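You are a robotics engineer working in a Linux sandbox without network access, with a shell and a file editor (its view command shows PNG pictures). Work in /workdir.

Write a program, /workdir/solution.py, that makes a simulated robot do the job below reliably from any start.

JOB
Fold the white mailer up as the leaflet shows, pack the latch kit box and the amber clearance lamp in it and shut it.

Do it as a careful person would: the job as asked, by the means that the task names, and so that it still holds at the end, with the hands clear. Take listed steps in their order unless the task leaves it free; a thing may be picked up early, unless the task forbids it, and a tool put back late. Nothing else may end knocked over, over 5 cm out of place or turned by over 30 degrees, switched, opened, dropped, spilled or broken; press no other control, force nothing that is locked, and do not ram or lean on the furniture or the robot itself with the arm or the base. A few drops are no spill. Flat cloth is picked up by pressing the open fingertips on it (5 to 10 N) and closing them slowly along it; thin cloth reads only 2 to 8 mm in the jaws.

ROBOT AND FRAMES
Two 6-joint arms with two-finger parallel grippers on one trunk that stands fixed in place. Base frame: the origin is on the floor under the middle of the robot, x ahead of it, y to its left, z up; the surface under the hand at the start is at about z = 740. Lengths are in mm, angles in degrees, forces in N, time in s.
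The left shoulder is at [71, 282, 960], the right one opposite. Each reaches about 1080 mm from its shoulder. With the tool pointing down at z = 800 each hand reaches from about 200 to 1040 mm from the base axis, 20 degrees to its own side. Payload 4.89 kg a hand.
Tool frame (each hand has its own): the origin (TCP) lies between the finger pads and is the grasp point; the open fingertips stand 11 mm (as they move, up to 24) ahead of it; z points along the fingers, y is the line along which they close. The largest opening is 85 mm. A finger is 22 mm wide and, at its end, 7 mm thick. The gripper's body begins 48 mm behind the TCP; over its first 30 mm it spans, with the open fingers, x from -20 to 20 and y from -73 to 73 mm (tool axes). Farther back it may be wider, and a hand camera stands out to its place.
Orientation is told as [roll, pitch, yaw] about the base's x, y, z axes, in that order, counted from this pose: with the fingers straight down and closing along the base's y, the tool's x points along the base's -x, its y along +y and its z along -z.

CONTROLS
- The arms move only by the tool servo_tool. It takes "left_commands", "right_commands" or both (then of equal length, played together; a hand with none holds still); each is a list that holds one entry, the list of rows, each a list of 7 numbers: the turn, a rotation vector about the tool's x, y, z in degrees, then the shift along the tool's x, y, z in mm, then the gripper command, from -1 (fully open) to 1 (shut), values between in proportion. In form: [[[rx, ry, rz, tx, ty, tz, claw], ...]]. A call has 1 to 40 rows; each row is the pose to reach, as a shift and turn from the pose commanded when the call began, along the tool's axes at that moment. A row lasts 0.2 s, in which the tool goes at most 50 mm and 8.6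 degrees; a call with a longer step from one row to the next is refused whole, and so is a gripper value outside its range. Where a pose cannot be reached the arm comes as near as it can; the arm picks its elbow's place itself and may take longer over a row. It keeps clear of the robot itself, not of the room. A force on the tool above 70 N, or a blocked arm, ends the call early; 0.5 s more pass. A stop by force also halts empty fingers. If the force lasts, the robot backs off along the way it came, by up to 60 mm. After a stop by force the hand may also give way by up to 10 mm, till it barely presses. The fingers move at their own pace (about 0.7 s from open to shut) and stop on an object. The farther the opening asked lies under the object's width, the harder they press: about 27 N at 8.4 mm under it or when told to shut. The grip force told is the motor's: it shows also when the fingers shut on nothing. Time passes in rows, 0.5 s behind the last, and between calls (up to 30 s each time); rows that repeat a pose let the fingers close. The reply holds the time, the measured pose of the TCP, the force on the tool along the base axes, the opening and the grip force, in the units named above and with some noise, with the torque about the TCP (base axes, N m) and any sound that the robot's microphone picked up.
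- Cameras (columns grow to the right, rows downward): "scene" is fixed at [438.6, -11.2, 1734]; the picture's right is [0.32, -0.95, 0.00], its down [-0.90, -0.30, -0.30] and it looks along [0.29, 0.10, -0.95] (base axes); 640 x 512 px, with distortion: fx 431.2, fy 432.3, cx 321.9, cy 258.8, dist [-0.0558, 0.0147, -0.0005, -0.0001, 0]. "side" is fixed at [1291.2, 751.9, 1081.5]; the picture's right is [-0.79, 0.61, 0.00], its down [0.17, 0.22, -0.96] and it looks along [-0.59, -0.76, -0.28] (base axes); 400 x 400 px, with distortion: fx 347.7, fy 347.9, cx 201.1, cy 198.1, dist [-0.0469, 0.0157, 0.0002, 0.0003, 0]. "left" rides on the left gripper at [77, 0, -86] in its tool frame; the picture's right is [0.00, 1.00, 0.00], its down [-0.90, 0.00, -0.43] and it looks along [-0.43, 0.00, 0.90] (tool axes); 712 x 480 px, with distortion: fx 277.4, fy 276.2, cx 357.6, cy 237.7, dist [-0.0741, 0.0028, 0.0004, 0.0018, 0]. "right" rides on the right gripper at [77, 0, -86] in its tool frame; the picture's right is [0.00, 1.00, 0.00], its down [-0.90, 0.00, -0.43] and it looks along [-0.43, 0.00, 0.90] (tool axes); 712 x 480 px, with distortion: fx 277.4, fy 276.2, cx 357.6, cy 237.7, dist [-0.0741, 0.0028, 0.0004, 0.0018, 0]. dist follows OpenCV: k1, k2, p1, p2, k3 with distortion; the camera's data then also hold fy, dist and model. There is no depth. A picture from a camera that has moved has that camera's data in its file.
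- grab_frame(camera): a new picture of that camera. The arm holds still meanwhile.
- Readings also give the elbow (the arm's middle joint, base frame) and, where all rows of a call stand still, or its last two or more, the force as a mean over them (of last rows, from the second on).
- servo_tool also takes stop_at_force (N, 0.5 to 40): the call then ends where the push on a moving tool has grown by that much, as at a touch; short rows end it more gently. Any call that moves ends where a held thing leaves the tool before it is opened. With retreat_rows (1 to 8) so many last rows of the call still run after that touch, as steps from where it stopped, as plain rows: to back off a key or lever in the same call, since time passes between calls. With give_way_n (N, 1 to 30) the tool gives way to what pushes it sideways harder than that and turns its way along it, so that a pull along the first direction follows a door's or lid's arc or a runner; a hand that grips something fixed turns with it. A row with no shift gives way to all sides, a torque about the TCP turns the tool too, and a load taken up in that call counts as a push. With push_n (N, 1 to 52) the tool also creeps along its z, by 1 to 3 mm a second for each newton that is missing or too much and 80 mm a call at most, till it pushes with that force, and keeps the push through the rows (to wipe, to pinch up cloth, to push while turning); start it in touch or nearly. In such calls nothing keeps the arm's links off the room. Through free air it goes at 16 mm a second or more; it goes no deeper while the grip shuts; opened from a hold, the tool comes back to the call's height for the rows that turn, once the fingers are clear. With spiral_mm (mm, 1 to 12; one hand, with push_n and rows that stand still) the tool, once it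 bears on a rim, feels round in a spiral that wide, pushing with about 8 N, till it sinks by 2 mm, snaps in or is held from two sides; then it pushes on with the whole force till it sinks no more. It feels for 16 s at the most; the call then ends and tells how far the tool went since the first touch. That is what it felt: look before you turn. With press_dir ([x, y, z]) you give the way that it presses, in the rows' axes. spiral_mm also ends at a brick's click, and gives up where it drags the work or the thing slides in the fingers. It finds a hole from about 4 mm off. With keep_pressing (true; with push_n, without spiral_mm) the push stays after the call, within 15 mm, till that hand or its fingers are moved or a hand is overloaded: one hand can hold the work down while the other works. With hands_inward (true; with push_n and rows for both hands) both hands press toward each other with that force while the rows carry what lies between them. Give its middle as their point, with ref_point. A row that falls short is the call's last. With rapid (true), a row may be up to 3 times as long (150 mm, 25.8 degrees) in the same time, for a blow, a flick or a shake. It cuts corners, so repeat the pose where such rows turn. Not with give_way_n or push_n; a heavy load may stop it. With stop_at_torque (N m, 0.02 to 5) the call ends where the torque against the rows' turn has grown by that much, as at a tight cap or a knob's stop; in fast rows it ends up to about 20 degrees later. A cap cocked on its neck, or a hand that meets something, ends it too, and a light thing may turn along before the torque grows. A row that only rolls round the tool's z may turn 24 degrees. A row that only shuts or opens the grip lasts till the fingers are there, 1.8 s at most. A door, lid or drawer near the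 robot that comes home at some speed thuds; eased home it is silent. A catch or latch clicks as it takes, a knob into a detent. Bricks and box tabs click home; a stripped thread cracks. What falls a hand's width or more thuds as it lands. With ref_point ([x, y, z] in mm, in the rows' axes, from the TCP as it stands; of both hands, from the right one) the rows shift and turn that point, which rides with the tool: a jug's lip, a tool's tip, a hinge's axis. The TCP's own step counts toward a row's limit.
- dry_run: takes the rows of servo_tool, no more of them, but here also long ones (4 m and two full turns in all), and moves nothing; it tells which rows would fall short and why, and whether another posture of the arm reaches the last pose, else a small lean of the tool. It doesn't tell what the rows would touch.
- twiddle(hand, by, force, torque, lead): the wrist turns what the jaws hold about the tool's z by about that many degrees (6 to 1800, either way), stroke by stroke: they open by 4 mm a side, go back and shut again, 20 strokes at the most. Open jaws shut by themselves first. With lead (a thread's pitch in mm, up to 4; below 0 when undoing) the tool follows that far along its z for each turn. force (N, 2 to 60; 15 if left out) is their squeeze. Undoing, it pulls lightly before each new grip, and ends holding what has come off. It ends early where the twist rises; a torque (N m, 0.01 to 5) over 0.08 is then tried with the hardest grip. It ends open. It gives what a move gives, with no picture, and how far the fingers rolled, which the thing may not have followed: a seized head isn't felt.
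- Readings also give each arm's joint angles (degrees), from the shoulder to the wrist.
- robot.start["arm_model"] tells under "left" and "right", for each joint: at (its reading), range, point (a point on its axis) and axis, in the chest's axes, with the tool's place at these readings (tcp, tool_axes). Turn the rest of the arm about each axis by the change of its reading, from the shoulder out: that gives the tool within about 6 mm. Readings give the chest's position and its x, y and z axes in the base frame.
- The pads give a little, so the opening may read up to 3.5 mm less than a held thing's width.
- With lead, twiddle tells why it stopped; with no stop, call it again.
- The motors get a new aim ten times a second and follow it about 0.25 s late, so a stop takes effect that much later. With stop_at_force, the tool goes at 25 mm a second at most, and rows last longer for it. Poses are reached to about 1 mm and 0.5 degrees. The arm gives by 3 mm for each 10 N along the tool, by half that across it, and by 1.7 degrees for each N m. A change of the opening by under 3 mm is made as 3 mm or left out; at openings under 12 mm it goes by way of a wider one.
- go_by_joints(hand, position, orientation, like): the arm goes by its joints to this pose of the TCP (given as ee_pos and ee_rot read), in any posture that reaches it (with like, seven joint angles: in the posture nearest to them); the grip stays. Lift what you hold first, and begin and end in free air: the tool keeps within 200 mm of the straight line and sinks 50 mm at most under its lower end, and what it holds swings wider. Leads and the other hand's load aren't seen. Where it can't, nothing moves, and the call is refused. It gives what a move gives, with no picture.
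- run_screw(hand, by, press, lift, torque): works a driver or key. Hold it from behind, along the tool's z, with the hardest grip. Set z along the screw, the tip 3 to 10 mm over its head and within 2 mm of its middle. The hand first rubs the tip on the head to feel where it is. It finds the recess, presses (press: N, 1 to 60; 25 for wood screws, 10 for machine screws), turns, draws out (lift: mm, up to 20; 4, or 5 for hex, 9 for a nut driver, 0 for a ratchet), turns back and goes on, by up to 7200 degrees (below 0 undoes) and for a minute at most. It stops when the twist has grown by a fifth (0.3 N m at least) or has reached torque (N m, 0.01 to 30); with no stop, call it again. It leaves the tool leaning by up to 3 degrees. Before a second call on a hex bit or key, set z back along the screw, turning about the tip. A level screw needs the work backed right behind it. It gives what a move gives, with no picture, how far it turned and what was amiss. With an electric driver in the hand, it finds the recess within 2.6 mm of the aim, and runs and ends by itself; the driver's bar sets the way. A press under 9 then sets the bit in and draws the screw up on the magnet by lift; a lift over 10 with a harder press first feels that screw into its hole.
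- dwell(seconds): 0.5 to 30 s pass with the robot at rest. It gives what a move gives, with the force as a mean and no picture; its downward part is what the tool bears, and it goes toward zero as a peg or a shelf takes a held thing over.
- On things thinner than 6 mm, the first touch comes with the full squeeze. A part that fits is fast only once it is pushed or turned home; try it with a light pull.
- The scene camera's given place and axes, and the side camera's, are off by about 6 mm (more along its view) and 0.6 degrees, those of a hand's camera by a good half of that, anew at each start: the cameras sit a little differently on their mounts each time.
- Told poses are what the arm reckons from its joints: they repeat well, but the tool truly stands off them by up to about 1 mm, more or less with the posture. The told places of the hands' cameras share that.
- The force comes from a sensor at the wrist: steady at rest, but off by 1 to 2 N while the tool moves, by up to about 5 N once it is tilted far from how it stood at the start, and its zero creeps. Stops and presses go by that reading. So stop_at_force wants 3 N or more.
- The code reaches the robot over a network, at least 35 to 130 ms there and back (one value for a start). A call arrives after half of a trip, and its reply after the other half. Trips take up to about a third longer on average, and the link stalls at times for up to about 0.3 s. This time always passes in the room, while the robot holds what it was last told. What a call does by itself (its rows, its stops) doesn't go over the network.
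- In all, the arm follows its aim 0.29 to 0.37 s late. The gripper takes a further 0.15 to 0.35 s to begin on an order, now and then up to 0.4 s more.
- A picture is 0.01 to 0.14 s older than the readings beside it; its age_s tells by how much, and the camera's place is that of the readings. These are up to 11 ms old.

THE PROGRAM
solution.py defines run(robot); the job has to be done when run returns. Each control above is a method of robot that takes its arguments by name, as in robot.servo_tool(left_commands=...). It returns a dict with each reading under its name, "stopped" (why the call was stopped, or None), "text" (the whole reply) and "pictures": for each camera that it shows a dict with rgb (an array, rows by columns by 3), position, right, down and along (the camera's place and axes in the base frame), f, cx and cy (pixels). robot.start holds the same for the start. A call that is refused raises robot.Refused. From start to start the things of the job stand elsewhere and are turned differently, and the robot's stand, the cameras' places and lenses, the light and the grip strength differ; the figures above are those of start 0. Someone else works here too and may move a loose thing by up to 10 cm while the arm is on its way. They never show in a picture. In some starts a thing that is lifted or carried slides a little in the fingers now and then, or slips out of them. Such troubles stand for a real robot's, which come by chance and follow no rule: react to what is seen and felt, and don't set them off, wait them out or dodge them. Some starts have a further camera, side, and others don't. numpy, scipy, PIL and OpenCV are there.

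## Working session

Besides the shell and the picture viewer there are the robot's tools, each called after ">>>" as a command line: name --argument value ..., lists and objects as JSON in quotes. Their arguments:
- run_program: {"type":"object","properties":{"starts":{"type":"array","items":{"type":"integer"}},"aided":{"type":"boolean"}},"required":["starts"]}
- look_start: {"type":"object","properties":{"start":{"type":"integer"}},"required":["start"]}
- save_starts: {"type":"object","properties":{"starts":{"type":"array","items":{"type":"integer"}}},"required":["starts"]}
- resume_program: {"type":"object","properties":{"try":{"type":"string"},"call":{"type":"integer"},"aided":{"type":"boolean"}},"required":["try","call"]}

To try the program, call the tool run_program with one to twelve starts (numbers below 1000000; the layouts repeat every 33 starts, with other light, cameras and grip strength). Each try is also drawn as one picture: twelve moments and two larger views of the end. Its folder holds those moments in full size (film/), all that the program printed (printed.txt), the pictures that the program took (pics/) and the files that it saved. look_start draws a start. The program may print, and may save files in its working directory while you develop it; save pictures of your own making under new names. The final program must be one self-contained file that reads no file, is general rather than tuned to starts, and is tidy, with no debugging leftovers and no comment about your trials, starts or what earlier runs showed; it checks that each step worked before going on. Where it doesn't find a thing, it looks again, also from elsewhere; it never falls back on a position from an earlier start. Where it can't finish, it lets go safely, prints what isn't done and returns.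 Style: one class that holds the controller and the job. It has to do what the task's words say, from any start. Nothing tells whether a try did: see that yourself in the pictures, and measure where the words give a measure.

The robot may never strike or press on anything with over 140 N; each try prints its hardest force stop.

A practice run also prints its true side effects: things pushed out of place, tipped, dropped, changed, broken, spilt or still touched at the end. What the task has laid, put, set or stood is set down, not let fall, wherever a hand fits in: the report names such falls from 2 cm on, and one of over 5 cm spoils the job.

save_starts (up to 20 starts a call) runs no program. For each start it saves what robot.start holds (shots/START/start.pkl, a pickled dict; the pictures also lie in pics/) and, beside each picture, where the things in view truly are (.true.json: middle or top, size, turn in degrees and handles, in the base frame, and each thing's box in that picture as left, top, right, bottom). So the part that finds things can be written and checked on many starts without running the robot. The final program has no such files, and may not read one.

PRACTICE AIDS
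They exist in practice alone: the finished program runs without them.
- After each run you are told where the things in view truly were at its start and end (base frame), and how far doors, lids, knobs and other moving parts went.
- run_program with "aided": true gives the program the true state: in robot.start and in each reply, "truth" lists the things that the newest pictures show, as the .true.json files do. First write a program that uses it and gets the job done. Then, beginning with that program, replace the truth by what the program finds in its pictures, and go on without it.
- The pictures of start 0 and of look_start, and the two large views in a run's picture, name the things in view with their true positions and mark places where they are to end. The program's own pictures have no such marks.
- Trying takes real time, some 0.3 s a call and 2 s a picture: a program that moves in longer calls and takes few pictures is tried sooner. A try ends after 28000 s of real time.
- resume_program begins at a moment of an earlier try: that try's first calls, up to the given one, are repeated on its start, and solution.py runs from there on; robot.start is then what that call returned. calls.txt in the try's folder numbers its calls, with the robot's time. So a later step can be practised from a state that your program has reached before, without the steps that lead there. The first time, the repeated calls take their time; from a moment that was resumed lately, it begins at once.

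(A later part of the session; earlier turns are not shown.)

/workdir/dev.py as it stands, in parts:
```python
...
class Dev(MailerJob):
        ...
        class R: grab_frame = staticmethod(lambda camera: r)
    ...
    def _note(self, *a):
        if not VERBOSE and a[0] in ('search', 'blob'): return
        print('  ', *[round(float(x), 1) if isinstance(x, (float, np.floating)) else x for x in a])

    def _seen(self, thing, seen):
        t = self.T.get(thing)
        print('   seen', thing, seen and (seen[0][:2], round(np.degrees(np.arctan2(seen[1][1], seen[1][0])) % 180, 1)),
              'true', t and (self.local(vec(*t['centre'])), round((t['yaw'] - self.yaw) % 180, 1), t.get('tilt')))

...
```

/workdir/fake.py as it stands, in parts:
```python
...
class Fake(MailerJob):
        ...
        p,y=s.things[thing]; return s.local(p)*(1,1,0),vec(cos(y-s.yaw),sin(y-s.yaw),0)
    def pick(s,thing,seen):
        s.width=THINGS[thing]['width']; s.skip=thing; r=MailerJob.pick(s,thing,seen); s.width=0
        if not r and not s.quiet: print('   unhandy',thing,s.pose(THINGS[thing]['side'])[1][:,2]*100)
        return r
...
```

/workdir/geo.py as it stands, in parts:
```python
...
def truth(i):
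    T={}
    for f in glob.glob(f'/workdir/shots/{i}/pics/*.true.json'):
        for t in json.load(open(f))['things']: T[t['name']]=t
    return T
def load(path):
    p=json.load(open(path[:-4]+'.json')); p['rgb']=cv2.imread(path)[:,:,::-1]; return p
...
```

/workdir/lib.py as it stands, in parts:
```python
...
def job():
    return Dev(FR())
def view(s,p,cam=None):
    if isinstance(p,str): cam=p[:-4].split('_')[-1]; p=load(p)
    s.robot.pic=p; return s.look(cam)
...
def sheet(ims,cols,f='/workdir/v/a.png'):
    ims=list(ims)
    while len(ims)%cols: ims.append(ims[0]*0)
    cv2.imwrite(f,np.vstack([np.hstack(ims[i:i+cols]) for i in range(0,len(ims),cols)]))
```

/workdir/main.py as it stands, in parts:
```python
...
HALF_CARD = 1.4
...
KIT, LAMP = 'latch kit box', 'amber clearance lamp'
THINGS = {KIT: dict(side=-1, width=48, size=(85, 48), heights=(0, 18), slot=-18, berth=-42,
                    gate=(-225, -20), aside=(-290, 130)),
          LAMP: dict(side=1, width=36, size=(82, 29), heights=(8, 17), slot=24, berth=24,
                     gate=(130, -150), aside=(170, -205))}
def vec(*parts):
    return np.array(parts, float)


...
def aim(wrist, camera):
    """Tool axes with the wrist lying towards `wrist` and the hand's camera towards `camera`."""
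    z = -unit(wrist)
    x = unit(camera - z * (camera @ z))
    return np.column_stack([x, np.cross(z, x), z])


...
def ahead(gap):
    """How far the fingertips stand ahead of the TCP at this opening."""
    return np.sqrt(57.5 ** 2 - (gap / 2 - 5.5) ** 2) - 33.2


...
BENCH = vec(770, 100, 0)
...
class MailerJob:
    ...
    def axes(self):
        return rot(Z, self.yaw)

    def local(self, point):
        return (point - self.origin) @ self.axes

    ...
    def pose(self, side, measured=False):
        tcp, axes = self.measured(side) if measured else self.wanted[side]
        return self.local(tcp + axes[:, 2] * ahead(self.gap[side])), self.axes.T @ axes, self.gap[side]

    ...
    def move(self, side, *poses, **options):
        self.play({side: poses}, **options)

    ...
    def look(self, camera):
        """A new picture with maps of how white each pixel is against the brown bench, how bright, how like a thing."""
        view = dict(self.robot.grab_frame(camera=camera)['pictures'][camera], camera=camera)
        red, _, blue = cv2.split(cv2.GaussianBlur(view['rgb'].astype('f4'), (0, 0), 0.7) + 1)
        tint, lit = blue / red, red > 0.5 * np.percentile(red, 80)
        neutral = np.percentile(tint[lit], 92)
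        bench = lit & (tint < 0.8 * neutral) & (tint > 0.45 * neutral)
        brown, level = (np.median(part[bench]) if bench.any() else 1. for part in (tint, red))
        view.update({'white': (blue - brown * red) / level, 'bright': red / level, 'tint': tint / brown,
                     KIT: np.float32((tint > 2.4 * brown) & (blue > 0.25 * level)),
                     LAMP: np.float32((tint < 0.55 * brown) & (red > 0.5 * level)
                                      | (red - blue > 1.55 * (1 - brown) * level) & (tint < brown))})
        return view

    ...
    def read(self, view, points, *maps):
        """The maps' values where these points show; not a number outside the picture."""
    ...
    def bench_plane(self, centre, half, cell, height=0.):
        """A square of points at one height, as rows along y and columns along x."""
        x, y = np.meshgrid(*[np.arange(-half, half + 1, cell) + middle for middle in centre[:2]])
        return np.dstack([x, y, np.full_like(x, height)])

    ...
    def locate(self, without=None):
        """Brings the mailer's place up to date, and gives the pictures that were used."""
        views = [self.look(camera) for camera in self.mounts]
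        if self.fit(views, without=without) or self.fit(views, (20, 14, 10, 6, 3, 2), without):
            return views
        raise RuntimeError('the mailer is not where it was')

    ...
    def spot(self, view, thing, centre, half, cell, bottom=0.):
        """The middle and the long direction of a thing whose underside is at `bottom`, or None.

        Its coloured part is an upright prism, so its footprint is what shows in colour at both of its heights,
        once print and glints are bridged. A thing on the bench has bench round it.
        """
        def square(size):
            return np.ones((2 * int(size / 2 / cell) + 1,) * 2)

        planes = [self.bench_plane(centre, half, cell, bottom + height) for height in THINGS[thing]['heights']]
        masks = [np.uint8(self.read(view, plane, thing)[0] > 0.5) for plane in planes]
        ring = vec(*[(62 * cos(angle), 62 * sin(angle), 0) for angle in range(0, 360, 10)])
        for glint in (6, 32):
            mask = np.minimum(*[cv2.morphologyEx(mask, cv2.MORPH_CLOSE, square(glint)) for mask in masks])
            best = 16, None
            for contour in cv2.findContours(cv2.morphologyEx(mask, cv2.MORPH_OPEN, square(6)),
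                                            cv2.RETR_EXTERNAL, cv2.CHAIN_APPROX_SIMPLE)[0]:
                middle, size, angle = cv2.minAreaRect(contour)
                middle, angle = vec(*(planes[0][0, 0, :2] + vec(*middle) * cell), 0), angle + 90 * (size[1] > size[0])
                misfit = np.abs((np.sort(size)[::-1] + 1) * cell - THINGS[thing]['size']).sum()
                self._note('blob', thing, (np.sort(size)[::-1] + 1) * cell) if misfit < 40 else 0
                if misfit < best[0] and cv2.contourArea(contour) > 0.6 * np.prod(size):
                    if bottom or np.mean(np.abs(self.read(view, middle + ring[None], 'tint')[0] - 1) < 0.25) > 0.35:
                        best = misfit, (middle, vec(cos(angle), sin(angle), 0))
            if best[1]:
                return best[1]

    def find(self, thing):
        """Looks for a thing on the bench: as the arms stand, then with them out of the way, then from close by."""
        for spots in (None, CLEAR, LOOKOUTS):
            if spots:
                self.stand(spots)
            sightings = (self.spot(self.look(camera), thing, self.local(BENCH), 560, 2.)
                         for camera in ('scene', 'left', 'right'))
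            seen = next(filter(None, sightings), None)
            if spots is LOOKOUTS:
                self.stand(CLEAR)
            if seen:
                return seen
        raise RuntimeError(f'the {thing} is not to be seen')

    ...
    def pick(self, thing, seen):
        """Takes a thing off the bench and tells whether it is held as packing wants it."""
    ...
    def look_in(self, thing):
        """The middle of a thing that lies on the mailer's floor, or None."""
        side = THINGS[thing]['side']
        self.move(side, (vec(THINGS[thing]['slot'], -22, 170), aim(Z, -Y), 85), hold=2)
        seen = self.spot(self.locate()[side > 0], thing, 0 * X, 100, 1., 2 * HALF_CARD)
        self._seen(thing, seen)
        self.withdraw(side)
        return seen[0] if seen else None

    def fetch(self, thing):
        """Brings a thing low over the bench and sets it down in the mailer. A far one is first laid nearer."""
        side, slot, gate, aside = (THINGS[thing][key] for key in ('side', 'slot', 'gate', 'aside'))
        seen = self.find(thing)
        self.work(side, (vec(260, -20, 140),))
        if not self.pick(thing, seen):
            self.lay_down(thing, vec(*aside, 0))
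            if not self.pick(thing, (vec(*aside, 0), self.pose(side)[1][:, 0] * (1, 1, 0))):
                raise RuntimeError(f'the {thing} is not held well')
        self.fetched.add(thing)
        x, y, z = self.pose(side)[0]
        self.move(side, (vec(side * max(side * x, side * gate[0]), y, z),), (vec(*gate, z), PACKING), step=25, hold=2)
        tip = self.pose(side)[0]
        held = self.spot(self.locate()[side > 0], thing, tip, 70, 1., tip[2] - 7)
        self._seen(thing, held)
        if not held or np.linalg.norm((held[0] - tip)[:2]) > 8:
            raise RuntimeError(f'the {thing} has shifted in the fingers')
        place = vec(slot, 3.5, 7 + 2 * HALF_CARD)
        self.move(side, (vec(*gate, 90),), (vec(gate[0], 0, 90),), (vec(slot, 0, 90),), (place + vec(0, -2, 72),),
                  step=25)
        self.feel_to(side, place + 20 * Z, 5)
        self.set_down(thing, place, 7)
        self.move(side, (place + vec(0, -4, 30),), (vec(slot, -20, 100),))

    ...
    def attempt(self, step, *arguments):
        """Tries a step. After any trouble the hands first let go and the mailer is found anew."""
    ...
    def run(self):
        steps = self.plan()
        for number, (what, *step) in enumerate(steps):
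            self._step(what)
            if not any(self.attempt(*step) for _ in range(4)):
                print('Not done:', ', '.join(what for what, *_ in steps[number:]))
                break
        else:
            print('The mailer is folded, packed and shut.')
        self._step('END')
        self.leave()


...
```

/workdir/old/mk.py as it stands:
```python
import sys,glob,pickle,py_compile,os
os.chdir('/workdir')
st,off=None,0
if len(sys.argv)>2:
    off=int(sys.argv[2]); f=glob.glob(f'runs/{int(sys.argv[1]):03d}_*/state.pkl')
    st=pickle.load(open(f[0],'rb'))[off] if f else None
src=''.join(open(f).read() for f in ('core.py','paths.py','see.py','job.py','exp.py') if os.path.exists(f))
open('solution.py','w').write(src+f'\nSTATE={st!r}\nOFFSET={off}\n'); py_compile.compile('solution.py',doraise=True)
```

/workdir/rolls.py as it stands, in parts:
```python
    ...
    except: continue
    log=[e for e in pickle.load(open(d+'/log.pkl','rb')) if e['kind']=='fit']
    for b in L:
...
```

View /workdir/v/a.png

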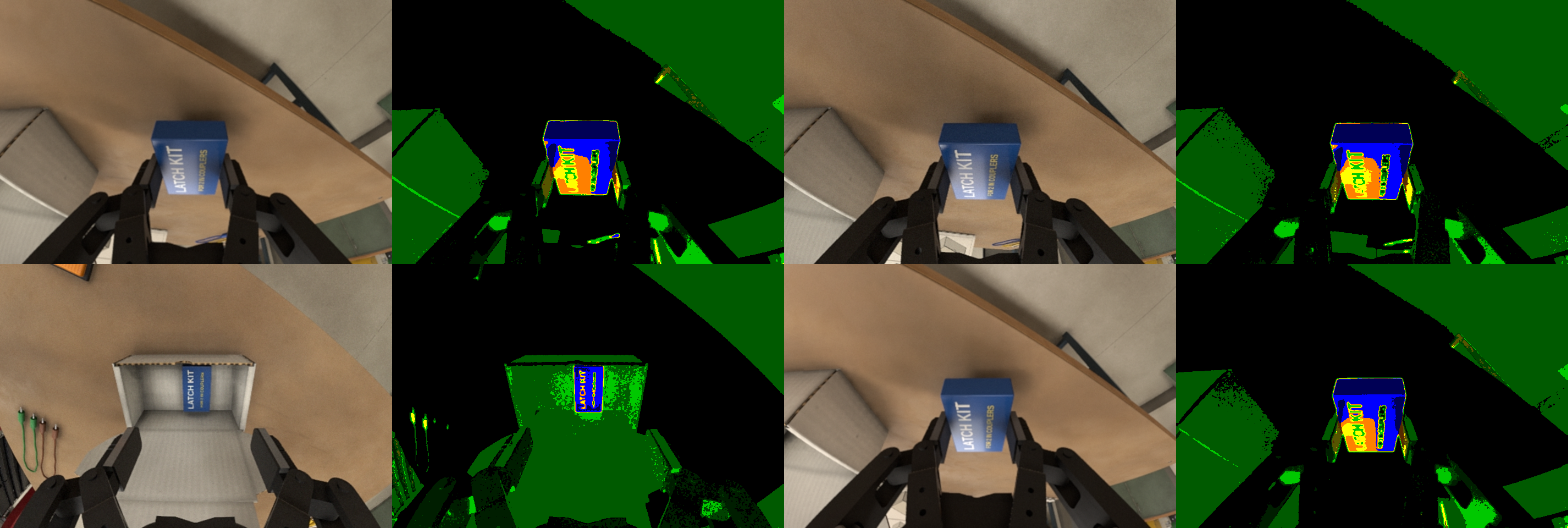

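```bash
cd /workdir; cat > t8.py <<'E'
"""collects the pictures in which things are looked for"""
from lib import *
import os
C=np.array([[0,1,0],[-.9,0,-.43],[-.43,0,.9]]); C/=np.linalg.norm(C,axis=1,keepdims=True)
out=[]
for d in sorted(sum([glob.glob(f'runs/{r:03d}_*') for r in (48,61,66,68,69,70,71,72)],[])):
    fs=sorted(glob.glob(d+'/pics/*.json')); fs=[f for f in fs if 'true' not in f]
    for f in fs:
        cam=f[:-5].split('_')[-1]
        if cam not in('left','right'): continue
        p=json.load(open(f)); A=np.array([p['right'],p['down'],p['along']]); R=A.T@C
        tcp=np.array(p['position'])-R@[77,0,-86]; pitch=np.degrees(np.arccos(-R[2,2]))
        thing=KIT if cam=='left' else LAMP
        t85=tcp+R[:,2]*ahead(85); tg=tcp+R[:,2]*ahead(THINGS[thing]['width']-12)
        if abs(t85[2]-820)<3 and pitch>18: out.append(('pick',thing,f[:-5]+'.png',t85))
        elif abs(tg[2]-772)<5 and abs(pitch-20)<1.5: out.append(('held',thing,f[:-5]+'.png',tg))
        elif abs(t85[2]-910)<3 and pitch<2: out.append(('in',thing,f[:-5]+'.png',t85))
pickle.dump(out,open('spots.pkl','wb'))
import collections; print(collections.Counter((a,b) for a,b,*_ in out))
E
python3 t8.py
cat > t9.py <<'E'
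from lib import *
import sys,collections
from multiprocessing import Pool
cv2.setNumThreads(1)
L=pickle.load(open('spots.pkl','rb'))
def one(e):
    kind,thing,f,tip=e; s=job(); s.origin,s.yaw=vec(0,0,740),0.; v=view(s,f); t=s.local(tip); N=[]
    s._note=lambda *a:N.append(a[2])
    r=s.spot(v,thing,t*(1,1,0),{'pick':170,'held':70,'in':100}[kind],1.,{'pick':0,'held':t[2]-7,'in':2.8}[kind])
    mis=[np.abs(n-THINGS[thing]['size']).sum() for n in N]
    return kind,thing,f,r and np.linalg.norm((r[0]-t)[:2]),len(mis),min(mis,default=99),r and N[int(np.argmin(mis))]
with Pool(8) as P: res=P.map(one,L)
G=collections.defaultdict(list)
for r in res: G[r[:2]].append(r)
for k,g in sorted(G.items()):
    ok=[r for r in g if r[3] is not None]; m=np.array([r[5] for r in ok]); sz=np.array([r[6] for r in ok])
    print(k,len(g),'missed',len(g)-len(ok),'misfit med %.1f p90 %.1f max %.1f'%(np.median(m),np.percentile(m,90),m.max()),'size',np.median(sz,0),sz.min(0),sz.max(0),'off med %.1f max %.1f'%(np.median([r[3] for r in ok]),max(r[3] for r in ok)))
    for r in g:
        if r[3] is None or r[5]>12 or (k[0]=='held' and r[3]>6): print('     ',r[2][5:],r[3] and round(r[3],1),r[4],round(r[5],1),r[6])
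E
nproc; time python3 t9.py
```

```text
Counter({('pick', 'amber clearance lamp'): 119, ('pick', 'latch kit box'): 37, ('held', 'latch kit box'): 36, ('held', 'amber clearance lamp'): 30, ('in', 'latch kit box'): 25, ('in', 'amber clearance lamp'): 21})
2
('held', 'amber clearance lamp') 30 missed 2 misfit med 4.5 p90 8.0 max 10.9 size [81.4 30.9] [72.1 28. ] [86.6 33. ] off med 3.1 max 9.1
      048_start30/pics/523_right.png None 1 33.9 None
      048_start4/pics/489_right.png 9.1 1 2.8 [81.5 31.3]
      048_start7/pics/480_right.png 7.5 1 6.4 [85.6 31.8]
      048_start8/pics/500_right.png 7.6 1 7.0 [86.1 32. ]
      066_start18/pics/502_right.png None 1 34.1 None
      066_start19/pics/527_right.png 6.6 1 2.7 [80.4 30.2]
('held', 'latch kit box') 36 missed 12 misfit med 4.7 p90 7.8 max 12.4 size [83.5 48.5] [79.4 46. ] [91.9 53.5] off med 4.2 max 8.3
      048_start30/pics/437_left.png None 2 6.7 None
      048_start30/pics/466_left.png None 2 8.7 None
      048_start7/pics/424_left.png 6.5 2 3.2 [82.2 48.4]
      048_start8/pics/445_left.png None 2 5.4 None
      061_start10/pics/621_left.png 7.3 1 5.8 [80.7 46.4]
      061_start14/pics/457_left.png None 2 11.8 None
      061_start15/pics/435_left.png None 2 7.7 None
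      066_start24/pics/445_left.png 8.3 2 7.1 [79.4 46.5]
      068_start133/pics/491_left.png 6.9 1 8.0 [90.2 50.8]
      068_start511/pics/447_left.png None 2 26.2 None
      068_start511/pics/477_left.png None 2 20.6 None
      068_start59/pics/461_left.png None 2 8.0 None
      068_start60/pics/439_left.png None 2 6.3 None
      068_start60/pics/469_left.png None 2 9.2 None
      068_start60/pics/499_left.png None 2 8.1 None
      068_start60/pics/529_left.png None 2 6.9 None
      068_start61/pics/442_left.png 6.1 2 12.4 [91.9 53.5]
('in', 'amber clearance lamp') 21 missed 1 misfit med 5.2 p90 6.0 max 8.0 size [79.7 31.7] [76.4 30.6] [82.  32.7] off med 24.6 max 31.7
      061_start14/pics/523_right.png None 0 99 None
('in', 'latch kit box') 25 missed 2 misfit med 2.8 p90 4.3 max 4.5 size [83.  48.8] [80.6 48.1] [85.1 49.9] off med 29.0 max 40.4
      068_start60/pics/483_left.png None 0 99 None
      068_start60/pics/513_left.png None 0 99 None
('pick', 'amber clearance lamp') 119 missed 39 misfit med 3.7 p90 5.7 max 8.1 size [81.4 31. ] [75.6 28.6] [86.3 32.8] off med 4.7 max 64.8
      048_start16/pics/095_right.png None 0 99 None
      048_start20/pics/114_right.png None 0 99 None
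      048_start22/pics/087_right.png None 0 99 None
      048_start22/pics/145_right.png None 0 99 None
      048_start22/pics/191_right.png None 0 99 None
      048_start22/pics/237_right.png None 0 99 None
      048_start23/pics/112_right.png None 0 99 None
      048_start3/pics/086_right.png None 0 99 None
      048_start30/pics/087_right.png None 0 99 None
      048_start4/pics/090_right.png None 0 99 None
      048_start5/pics/087_right.png None 0 99 None
      048_start7/pics/064_right.png None 0 99 None
      048_start8/pics/109_right.png None 0 99 None
      061_start10/pics/107_right.png None 0 99 None
      061_start11/pics/091_right.png None 0 99 None
      061_start12/pics/091_right.png None 0 99 None
      061_start13/pics/087_right.png None 0 99 None
      061_start14/pics/107_right.png None 0 99 None
      061_start15/pics/101_right.png None 0 99 None
      061_start17/pics/096_right.png None 0 99 None
      061_start9/pics/087_right.png None 0 99 None
      066_start12/pics/095_right.png None 0 99 None
      066_start13/pics/088_right.png None 0 99 None
      066_start18/pics/086_right.png None 0 99 None
      066_start19/pics/114_right.png None 0 99 None
      066_start21/pics/092_right.png None 0 99 None
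      066_start24/pics/086_right.png None 0 99 None
      066_start25/pics/087_right.png None 0 99 None
      066_start9/pics/087_right.png None 0 99 None
      068_start133/pics/110_right.png None 0 99 None
      068_start201/pics/088_right.png None 0 99 None
      068_start304/pics/093_right.png None 0 99 None
      068_start410/pics/111_right.png None 0 99 None
      068_start511/pics/090_right.png None 0 99 None
      068_start59/pics/093_right.png None 0 99 None
      068_start60/pics/089_right.png None 0 99 None
      068_start61/pics/087_right.png None 0 99 None
      068_start64/pics/091_right.png None 0 99 None
      068_start65/pics/090_right.png None 0 99 None
('pick', 'latch kit box') 37 missed 0 misfit med 2.3 p90 5.1 max 7.4 size [83.7 48.4] [80.3 46.7] [89.4 51. ] off med 5.1 max 10.7/workdir/t8.py:12: RuntimeWarning: invalid value encountered in arccos
  tcp=np.array(p['position'])-R@[77,0,-86]; pitch=np.degrees(np.arccos(-R[2,2]))

real	0m6.896s
user	0m11.245s
sys	0m1.898s
```

```bash
cd /workdir; sed -i 's/abs(t85\[2\]-820)<3 and pitch>18/abs(t85[2]-820)<3 and pitch>18 and abs(pitch-35)>1.5/; s/np.arccos(-R\[2,2\])/np.arccos(min(1,-R[2,2]))/' t8.py; python3 t8.py; python3 - <<'E'
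s=open('main.py').read()
a="KIT: np.float32((tint > 2.4 * brown) & (blue > 0.25 * level)),"
assert a in s
s=s.replace(a,"""KIT: np.float32((tint > 2.4 * brown) & (blue > 0.25 * level)
                                     | (tint > 1.75 * brown) & (blue > 0.6 * level)),""")
open('main.py','w').write(s)
E
python3 t9.py; python3 - <<'E'
from lib import *
s=job(); ims=[]
for f in ['048_start30/pics/523_right','066_start18/pics/502_right','048_start4/pics/489_right','061_start14/pics/523_right']:
    v=view(s,'runs/'+f+'.png'); im=np.ascontiguousarray(v['rgb'][:,:,::-1]); c=im//3; c[v[LAMP]>0]=(0,255,0)
    ims+=[im[100:380,200:520],c[100:380,200:520]]
sheet(ims,4)
E
```

```text
Counter({('pick', 'amber clearance lamp'): 80, ('in', 'latch kit box'): 65, ('pick', 'latch kit box'): 37, ('held', 'latch kit box'): 36, ('in', 'amber clearance lamp'): 31, ('held', 'amber clearance lamp'): 30})
('held', 'amber clearance lamp') 30 missed 2 misfit med 4.5 p90 8.0 max 10.9 size [81.4 30.9] [72.1 28. ] [86.6 33. ] off med 3.1 max 9.1
      048_start30/pics/523_right.png None 1 33.9 None
      048_start4/pics/489_right.png 9.1 1 2.8 [81.5 31.3]
      048_start7/pics/480_right.png 7.5 1 6.4 [85.6 31.8]
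      048_start8/pics/500_right.png 7.6 1 7.0 [86.1 32. ]
      066_start18/pics/502_right.png None 1 34.1 None
      066_start19/pics/527_right.png 6.6 1 2.7 [80.4 30.2]
('held', 'latch kit box') 36 missed 2 misfit med 5.6 p90 11.6 max 14.4 size [84.7 49.7] [79.1 46.9] [93.3 54.1] off med 4.6 max 11.3
      048_start20/pics/439_left.png 4.1 1 12.6 [92.3 53.3]
      048_start4/pics/432_left.png 6.4 1 2.6 [84.9 50.5]
      048_start8/pics/445_left.png 11.2 1 7.6 [88.7 51.9]
      061_start10/pics/621_left.png 7.0 1 4.3 [81.3 48.5]
      061_start14/pics/457_left.png 7.9 1 14.2 [93.3 53.9]
      061_start15/pics/435_left.png 9.7 1 10.9 [90.4 53.5]
      066_start24/pics/445_left.png 7.9 1 5.6 [80.1 47.3]
      068_start133/pics/491_left.png 6.6 1 9.9 [89.9 53. ]
      068_start511/pics/447_left.png None 1 29.7 None
      068_start511/pics/477_left.png None 2 23.5 None
      068_start60/pics/469_left.png 11.3 1 11.4 [91.9 52.5]
      068_start60/pics/499_left.png 10.5 1 11.7 [91.6 53.1]
      068_start60/pics/529_left.png 9.3 1 9.6 [90.5 52.1]
      068_start61/pics/442_left.png 6.8 1 14.4 [93.3 54.1]
('in', 'amber clearance lamp') 31 missed 1 misfit med 5.3 p90 6.7 max 8.0 size [79.4 31.6] [76.4 30.6] [82.1 32.7] off med 24.7 max 31.7
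      061_start14/pics/523_right.png None 0 99 None
('in', 'latch kit box') 65 missed 5 misfit med 5.2 p90 6.4 max 7.1 size [83.4 51.4] [81.3 50.1] [86.7 53.3] off med 30.4 max 42.3
      048_start30/pics/451_left.png None 0 99 None
      068_start511/pics/461_left.png None 0 99 None
      068_start60/pics/453_left.png None 0 99 None
      068_start60/pics/483_left.png None 0 99 None
      068_start60/pics/513_left.png None 0 99 None
('pick', 'amber clearance lamp') 80 missed 0 misfit med 3.7 p90 5.7 max 8.1 size [81.4 31. ] [75.6 28.6] [86.3 32.8] off med 4.7 max 64.8
('pick', 'latch kit box') 37 missed 0 misfit med 3.1 p90 4.9 max 9.1 size [84.7 49.3] [81.4 47.5] [89.9 52.2] off med 4.8 max 10.3
```

View /workdir/v/a.png

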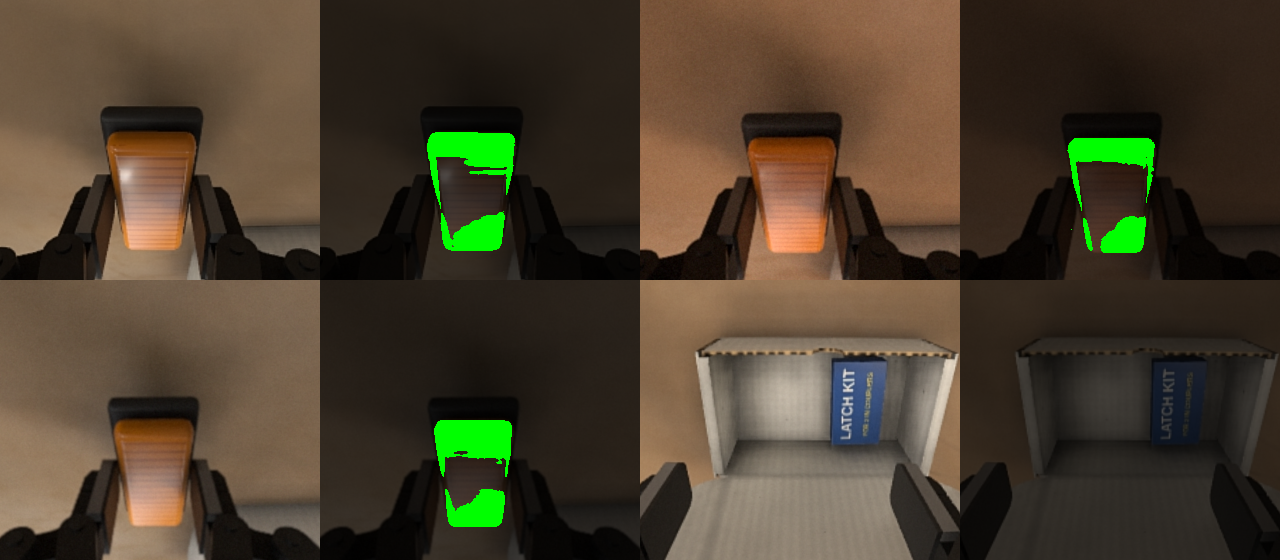

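```bash
cd /workdir; python3 - <<'E'
s=open('main.py').read()
def R(a,b):
    global s
    assert s.count(a)==1,a
    s=s.replace(a,b)
R("""        tip = self.pose(side)[0]
        held = self.spot(self.locate()[side > 0], thing, tip, 70, 1., tip[2] - 7)
        self._seen(thing, held)
        if not held or np.linalg.norm((held[0] - tip)[:2]) > 8:
""","""        if abs(self.slippage(self.locate()[side > 0], thing, self.pose(side, True)[0])) > 7:
""")
R('''    def find(self, thing):
''','''    def slippage(self, view, thing, tip):
        """How far a thing that is held for packing has moved, by the lower edge of its near end, which cannot glare."""
        strip = self.bench_plane(tip, 70, 1., tip[2] - 7 + THINGS[thing]['heights'][0])[:71, 62:79]
        overhang = 70 - np.argmax(self.read(view, strip, thing)[0].mean(1) > 0.5)
        self._note('overhang', overhang)
        return overhang - THINGS[thing]['size'][0] / 2

    def find(self, thing):
''')
R("for glint in (6, 32):","for glint in (6, 32, 56):")
open('main.py','w').write(s)
E
cat > t10.py <<'E'
from lib import *
import os
L=[e for e in pickle.load(open('spots.pkl','rb')) if e[0]=='held']
out={}
for kind,thing,f,tip in L:
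    s=job(); d=f.split('/pics')[0]; p=load(f); r=np.array(p['right']); 
    s.origin=vec(0,0,740); s.yaw=np.degrees(np.arctan2(r[1],r[0]))+180
    cal=os.path.exists(d+'/log.pkl')
    if cal:
        e=[e for e in pickle.load(open(d+'/log.pkl','rb')) if e['kind']=='fit'][-1]; s.mounts=e['mounts']
    s._note=lambda *a:0
    out.setdefault((thing,cal),[]).append((round(s.slippage(view(s,f),thing,s.local(tip)),1),f[5:-4].replace('/pics','')))
for k,v in out.items(): print(k,[float(a) for a,_ in v],[b for a,b in v if abs(a)>4])
E
python3 t10.py; python3 t9.py | grep -v '^  '
```

```text
('latch kit box', True) [-1.5, -3.5, -2.5, -0.5, -3.5, -3.5, -4.5, -2.5, -0.5, -2.5, -2.5, -4.5, -3.5, -1.5, -4.5, -2.5, -0.5, -2.5, -1.5, -1.5, -2.5, -2.5] ['048_start4/432_left', '061_start14/457_left', '066_start12/448_left']
('amber clearance lamp', True) [-2.0, -5.0, -2.0, -4.0, -4.0, -3.0, -3.0, -3.0, -4.0, -4.0, -4.0, -3.0, -3.0, -3.0, -3.0, -5.0, -3.0, -3.0, -4.0, -2.0, -4.0] ['048_start20/496_right', '066_start18/502_right']
('latch kit box', False) [-5.5, -4.5, 1.5, 1.5, -10.5, -7.5, -1.5, -0.5, -7.5, -7.5, -6.5, -3.5, -6.5, 2.5] ['068_start133/491_left', '068_start201/438_left', '068_start511/447_left', '068_start511/477_left', '068_start60/469_left', '068_start60/499_left', '068_start60/529_left', '068_start64/437_left']
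('amber clearance lamp', False) [-5.0, -2.0, 1.0, -2.0, -5.0, -3.0, -5.0, 0.0, -1.0] ['068_start133/547_right', '068_start511/535_right', '068_start61/500_right']
('held', 'amber clearance lamp') 30 missed 2 misfit med 4.5 p90 8.0 max 10.9 size [81.4 30.9] [72.1 28. ] [86.6 33. ] off med 3.1 max 9.1
('held', 'latch kit box') 36 missed 2 misfit med 5.6 p90 11.6 max 14.4 size [84.7 49.7] [79.1 46.9] [93.3 54.1] off med 4.6 max 11.3
('in', 'amber clearance lamp') 31 missed 1 misfit med 5.3 p90 6.7 max 8.0 size [79.4 31.6] [76.4 30.6] [82.1 32.7] off med 24.7 max 31.7
('in', 'latch kit box') 65 missed 5 misfit med 5.2 p90 6.4 max 7.1 size [83.4 51.4] [81.3 50.1] [86.7 53.3] off med 30.4 max 42.3
('pick', 'amber clearance lamp') 80 missed 0 misfit med 3.7 p90 5.7 max 8.1 size [81.4 31. ] [75.6 28.6] [86.3 32.8] off med 4.7 max 64.8
('pick', 'latch kit box') 37 missed 0 misfit med 3.1 p90 4.9 max 9.1 size [84.7 49.3] [81.4 47.5] [89.9 52.2] off med 4.8 max 10.3
```

```bash
cd /workdir; python3 - <<'E'
from lib import *
L=[e for e in pickle.load(open('spots.pkl','rb'))]
ims=[]
for kind,thing,f,tip in L:
    if not any(k in f for k in ('048_start30/pics/523','066_start18/pics/502','068_start511/pics/447')): continue
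    s=job(); s.origin,s.yaw=vec(0,0,740),0.; v=view(s,f); t=s.local(tip)
    planes=[s.bench_plane(t,70,1.,t[2]-7+h) for h in THINGS[thing]['heights']]
    masks=[np.uint8(s.read(v,p,thing)[0]>.5) for p in planes]
    ims+=[m*255 for m in masks]+[np.minimum(*[cv2.morphologyEx(m,cv2.MORPH_CLOSE,np.ones((g+1,g+1))) for m in masks])*255 for g in (6,32,56)]
sheet([cv2.copyMakeBorder(i,1,1,1,1,0,value=128) for i in ims],5)
E
```

```text
(no output)
```

View /workdir/v/a.png

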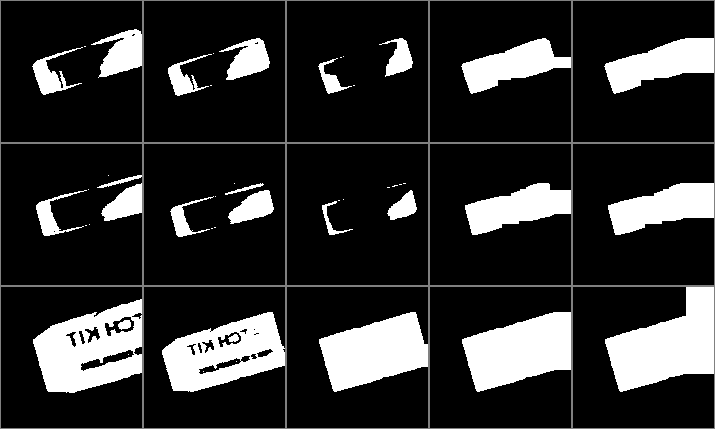

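```bash
cd /workdir; python3 - <<'E'
s=open('main.py').read()
def R(a,b):
    global s
    assert s.count(a)==1,a
    s=s.replace(a,b)
R("""        strip = self.bench_plane(tip, 70, 1., tip[2] - 7 + THINGS[thing]['heights'][0])[:71, 62:79]""",
  """        strip = self.bench_plane(tip, 70, 1., tip[2] - 10 + THINGS[thing]['heights'][0])[:71, 62:79]""")
R("overhang = 70 - np.argmax(self.read(view, strip, thing)[0].mean(1) > 0.5)","overhang = 70 - np.argmax((self.read(view, strip, thing)[0] > 0.5).mean(1) > 0.5)")
R("""        self.move(side, (vec(THINGS[thing]['slot'], -22, 170), aim(Z, -Y), 85), hold=2)
        seen = self.spot(self.locate()[side > 0], thing, 0 * X, 100, 1., 2 * HALF_CARD)
        self._seen(thing, seen)
""","""        for x in (THINGS[thing]['slot'], 65 * side):
            self.move(side, (vec(x, -22, 170), aim(Z, -Y), 85), hold=2)
            seen = self.spot(self.locate()[side > 0], thing, 0 * X, 120, 1., 2 * HALF_CARD)
            self._seen(thing, seen)
            if seen:
                break
""")
R("if not any(self.attempt(*step) for _ in range(4)):","if not any(self.attempt(*step) for _ in range(5)):")
open('main.py','w').write(s)
E
python3 t10.py; sed -i "s/'in':100/'in':120/" t9.py; python3 t9.py | grep -A8 "^('in"| grep -v pick; cat > t11.py <<'E'
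from lib import *
import os,collections
from multiprocessing import Pool
cv2.setNumThreads(1)
J=[(f'shots/{i}/pics/000_scene.png',i) for i in sorted(map(int,os.listdir('shots')))]
for d in sorted(glob.glob('runs/06[689]_*')+glob.glob('runs/07*')):
    n=int(d.split('start')[1]); fs=sorted(glob.glob(d+'/pics/*scene.png'))
    if len(fs)>1 and os.path.exists(f'shots/{n%33}'): J.append((fs[1],n%33))
def one(e):
    f,i=e; s=job(); v=view(s,f); T=truth(i); out=[]
    for thing in THINGS:
        N=[]; s._note=lambda *a:N.append(np.abs(a[2]-THINGS[thing]['size']).sum())
        r=s.spot(v,thing,s.local(BENCH),560,2.)
        out.append((thing,f,r and np.linalg.norm((s.origin+s.axes@r[0])[:2]-T[thing]['centre'][:2]),min(N,default=99)))
    return out
with Pool(2) as P: res=sum(P.map(one,J),[])
for thing in THINGS:
    g=[r for r in res if r[0]==thing]; ok=[r for r in g if r[2] is not None]
    print(thing,len(g),'missed',[r[1] for r in g if r[2] is None],'err max %.1f'%max(r[2] for r in ok),'misfit med %.1f max %.1f'%(np.median([r[3] for r in ok]),max(r[3] for r in ok)))
E
python3 t11.py
```

```text
('latch kit box', True) [-3.5, -5.5, -5.5, -3.5, -5.5, -5.5, -7.5, -5.5, -3.5, -5.5, -4.5, -6.5, -5.5, -4.5, -7.5, -4.5, -3.5, -4.5, -4.5, -4.5, -5.5, -4.5] ['048_start20/439_left', '048_start23/416_left', '048_start30/437_left', '048_start30/466_left', '048_start4/432_left', '048_start5/404_left', '048_start8/445_left', '061_start10/621_left', '061_start14/457_left', '061_start15/435_left', '061_start17/434_left', '066_start12/448_left', '066_start13/440_left', '066_start19/473_left', '066_start21/447_left', '066_start24/445_left', '066_start25/456_left', '066_start9/442_left']
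('amber clearance lamp', True) [-5.0, -7.0, -5.0, -7.0, -7.0, -6.0, -5.0, -6.0, -7.0, -6.0, -7.0, -6.0, -6.0, -6.0, -6.0, -8.0, -6.0, -5.0, -7.0, -5.0, -7.0] ['048_start16/507_right', '048_start20/496_right', '048_start23/472_right', '048_start3/460_right', '048_start30/523_right', '048_start4/489_right', '048_start5/461_right', '048_start7/480_right', '048_start8/500_right', '061_start10/678_right', '061_start14/538_right', '061_start15/492_right', '061_start17/490_right', '066_start12/504_right', '066_start13/498_right', '066_start18/502_right', '066_start19/527_right', '066_start21/503_right', '066_start24/503_right', '066_start25/513_right', '066_start9/500_right']
('latch kit box', False) [-7.5, -7.5, -0.5, -0.5, -13.5, -9.5, -4.5, -3.5, -10.5, -9.5, -8.5, -5.5, -9.5, -0.5] ['068_start133/491_left', '068_start201/438_left', '068_start511/447_left', '068_start511/477_left', '068_start59/461_left', '068_start60/469_left', '068_start60/499_left', '068_start60/529_left', '068_start61/442_left', '068_start64/437_left']
('amber clearance lamp', False) [-8.0, -5.0, -2.0, -5.0, -8.0, -5.0, -8.0, -3.0, -4.0] ['068_start133/547_right', '068_start201/495_right', '068_start410/510_right', '068_start511/535_right', '068_start59/517_right', '068_start61/500_right']
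('in', 'amber clearance lamp') 31 missed 1 misfit med 5.3 p90 6.7 max 8.0 size [79.4 31.6] [76.4 30.6] [82.1 32.7] off med 24.7 max 31.7
      061_start14/pics/523_right.png None 0 99 None
('in', 'latch kit box') 65 missed 5 misfit med 5.2 p90 6.4 max 7.1 size [83.4 51.4] [81.3 50.1] [86.7 53.3] off med 30.4 max 42.3
      048_start30/pics/451_left.png None 0 99 None
      068_start511/pics/461_left.png None 0 99 None
      068_start60/pics/453_left.png None 0 99 None
      068_start60/pics/483_left.png None 0 99 None
      068_start60/pics/513_left.png None 0 99 None
latch kit box 51 missed [] err max 29.8 misfit med 5.3 max 10.3
amber clearance lamp 51 missed [] err max 20.1 misfit med 11.2 max 14.4
```

```bash
cd /workdir; sed -i "s/tip\[2\] - 10 + THINGS/tip[2] - 3.5 + THINGS/; s/best = 16, None/best = 13 + 4 * cell, None/" main.py; python3 t10.py; python3 t11.py; python3 t9.py | grep -v '^  '; python3 mk.py final; awk 'length>120{print FILENAME": "FNR": "length": "$0}' solution.py; timeout 300 python3 - <<'E'
import re
s=open('/workdir/fake.py').read()
if 'def slippage' not in s:
    s=s.replace("    def pick(s,thing,seen):","    def slippage(s,*a): return 0\n    def pick(s,thing,seen):")
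    open('/workdir/fake.py','w').write(s)
E
python3 fake.py 5 650 0 -105 -q
```

```text
('latch kit box', True) [1.5, -0.5, 0.5, 1.5, -0.5, -0.5, -1.5, 0.5, 1.5, 0.5, 0.5, -1.5, -0.5, 1.5, -1.5, 0.5, 2.5, 0.5, 0.5, 0.5, 0.5, 0.5] []
('amber clearance lamp', True) [1.0, -2.0, 1.0, -1.0, 0.0, 1.0, 1.0, 0.0, -1.0, 0.0, -1.0, 0.0, 0.0, 0.0, 0.0, -1.0, 0.0, 0.0, -1.0, 1.0, -1.0] []
('latch kit box', False) [-2.5, -1.5, 4.5, 4.5, -7.5, -4.5, 1.5, 2.5, -4.5, -3.5, -2.5, -0.5, -3.5, 4.5] ['068_start304/459_left', '068_start410/453_left', '068_start511/447_left', '068_start511/477_left', '068_start60/469_left', '068_start65/436_left']
('amber clearance lamp', False) [-2.0, 2.0, 4.0, 1.0, -2.0, 1.0, -2.0, 3.0, 2.0] []
latch kit box 51 missed [] err max 29.8 misfit med 5.3 max 10.3
amber clearance lamp 51 missed [] err max 20.1 misfit med 11.2 max 14.4
('held', 'amber clearance lamp') 30 missed 2 misfit med 4.5 p90 8.0 max 10.9 size [81.4 30.9] [72.1 28. ] [86.6 33. ] off med 3.1 max 9.1
('held', 'latch kit box') 36 missed 2 misfit med 5.6 p90 11.6 max 14.4 size [84.7 49.7] [79.1 46.9] [93.3 54.1] off med 4.6 max 11.3
('in', 'amber clearance lamp') 31 missed 1 misfit med 5.3 p90 6.7 max 8.0 size [79.4 31.6] [76.4 30.6] [82.1 32.7] off med 24.7 max 31.7
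('in', 'latch kit box') 65 missed 5 misfit med 5.2 p90 6.4 max 7.1 size [83.4 51.4] [81.3 50.1] [86.7 53.3] off med 30.4 max 42.3
('pick', 'amber clearance lamp') 80 missed 0 misfit med 3.7 p90 5.7 max 8.1 size [81.4 31. ] [75.6 28.6] [86.3 32.8] off med 4.7 max 64.8
('pick', 'latch kit box') 37 missed 0 misfit med 3.1 p90 4.9 max 9.1 size [84.7 49.3] [81.4 47.5] [89.9 52.2] off med 4.8 max 10.3
['5', '650', '0', '-105'] seconds 837 {'l.armlow': (32, 'raise the back wall/back 1'), 'GRIPPERS': (17, 'shut the lid/shut')}
```

```bash
cd /workdir; cp main.py old/main_069.py; python3 mk.py tries=5
```

```text
(no output)
```

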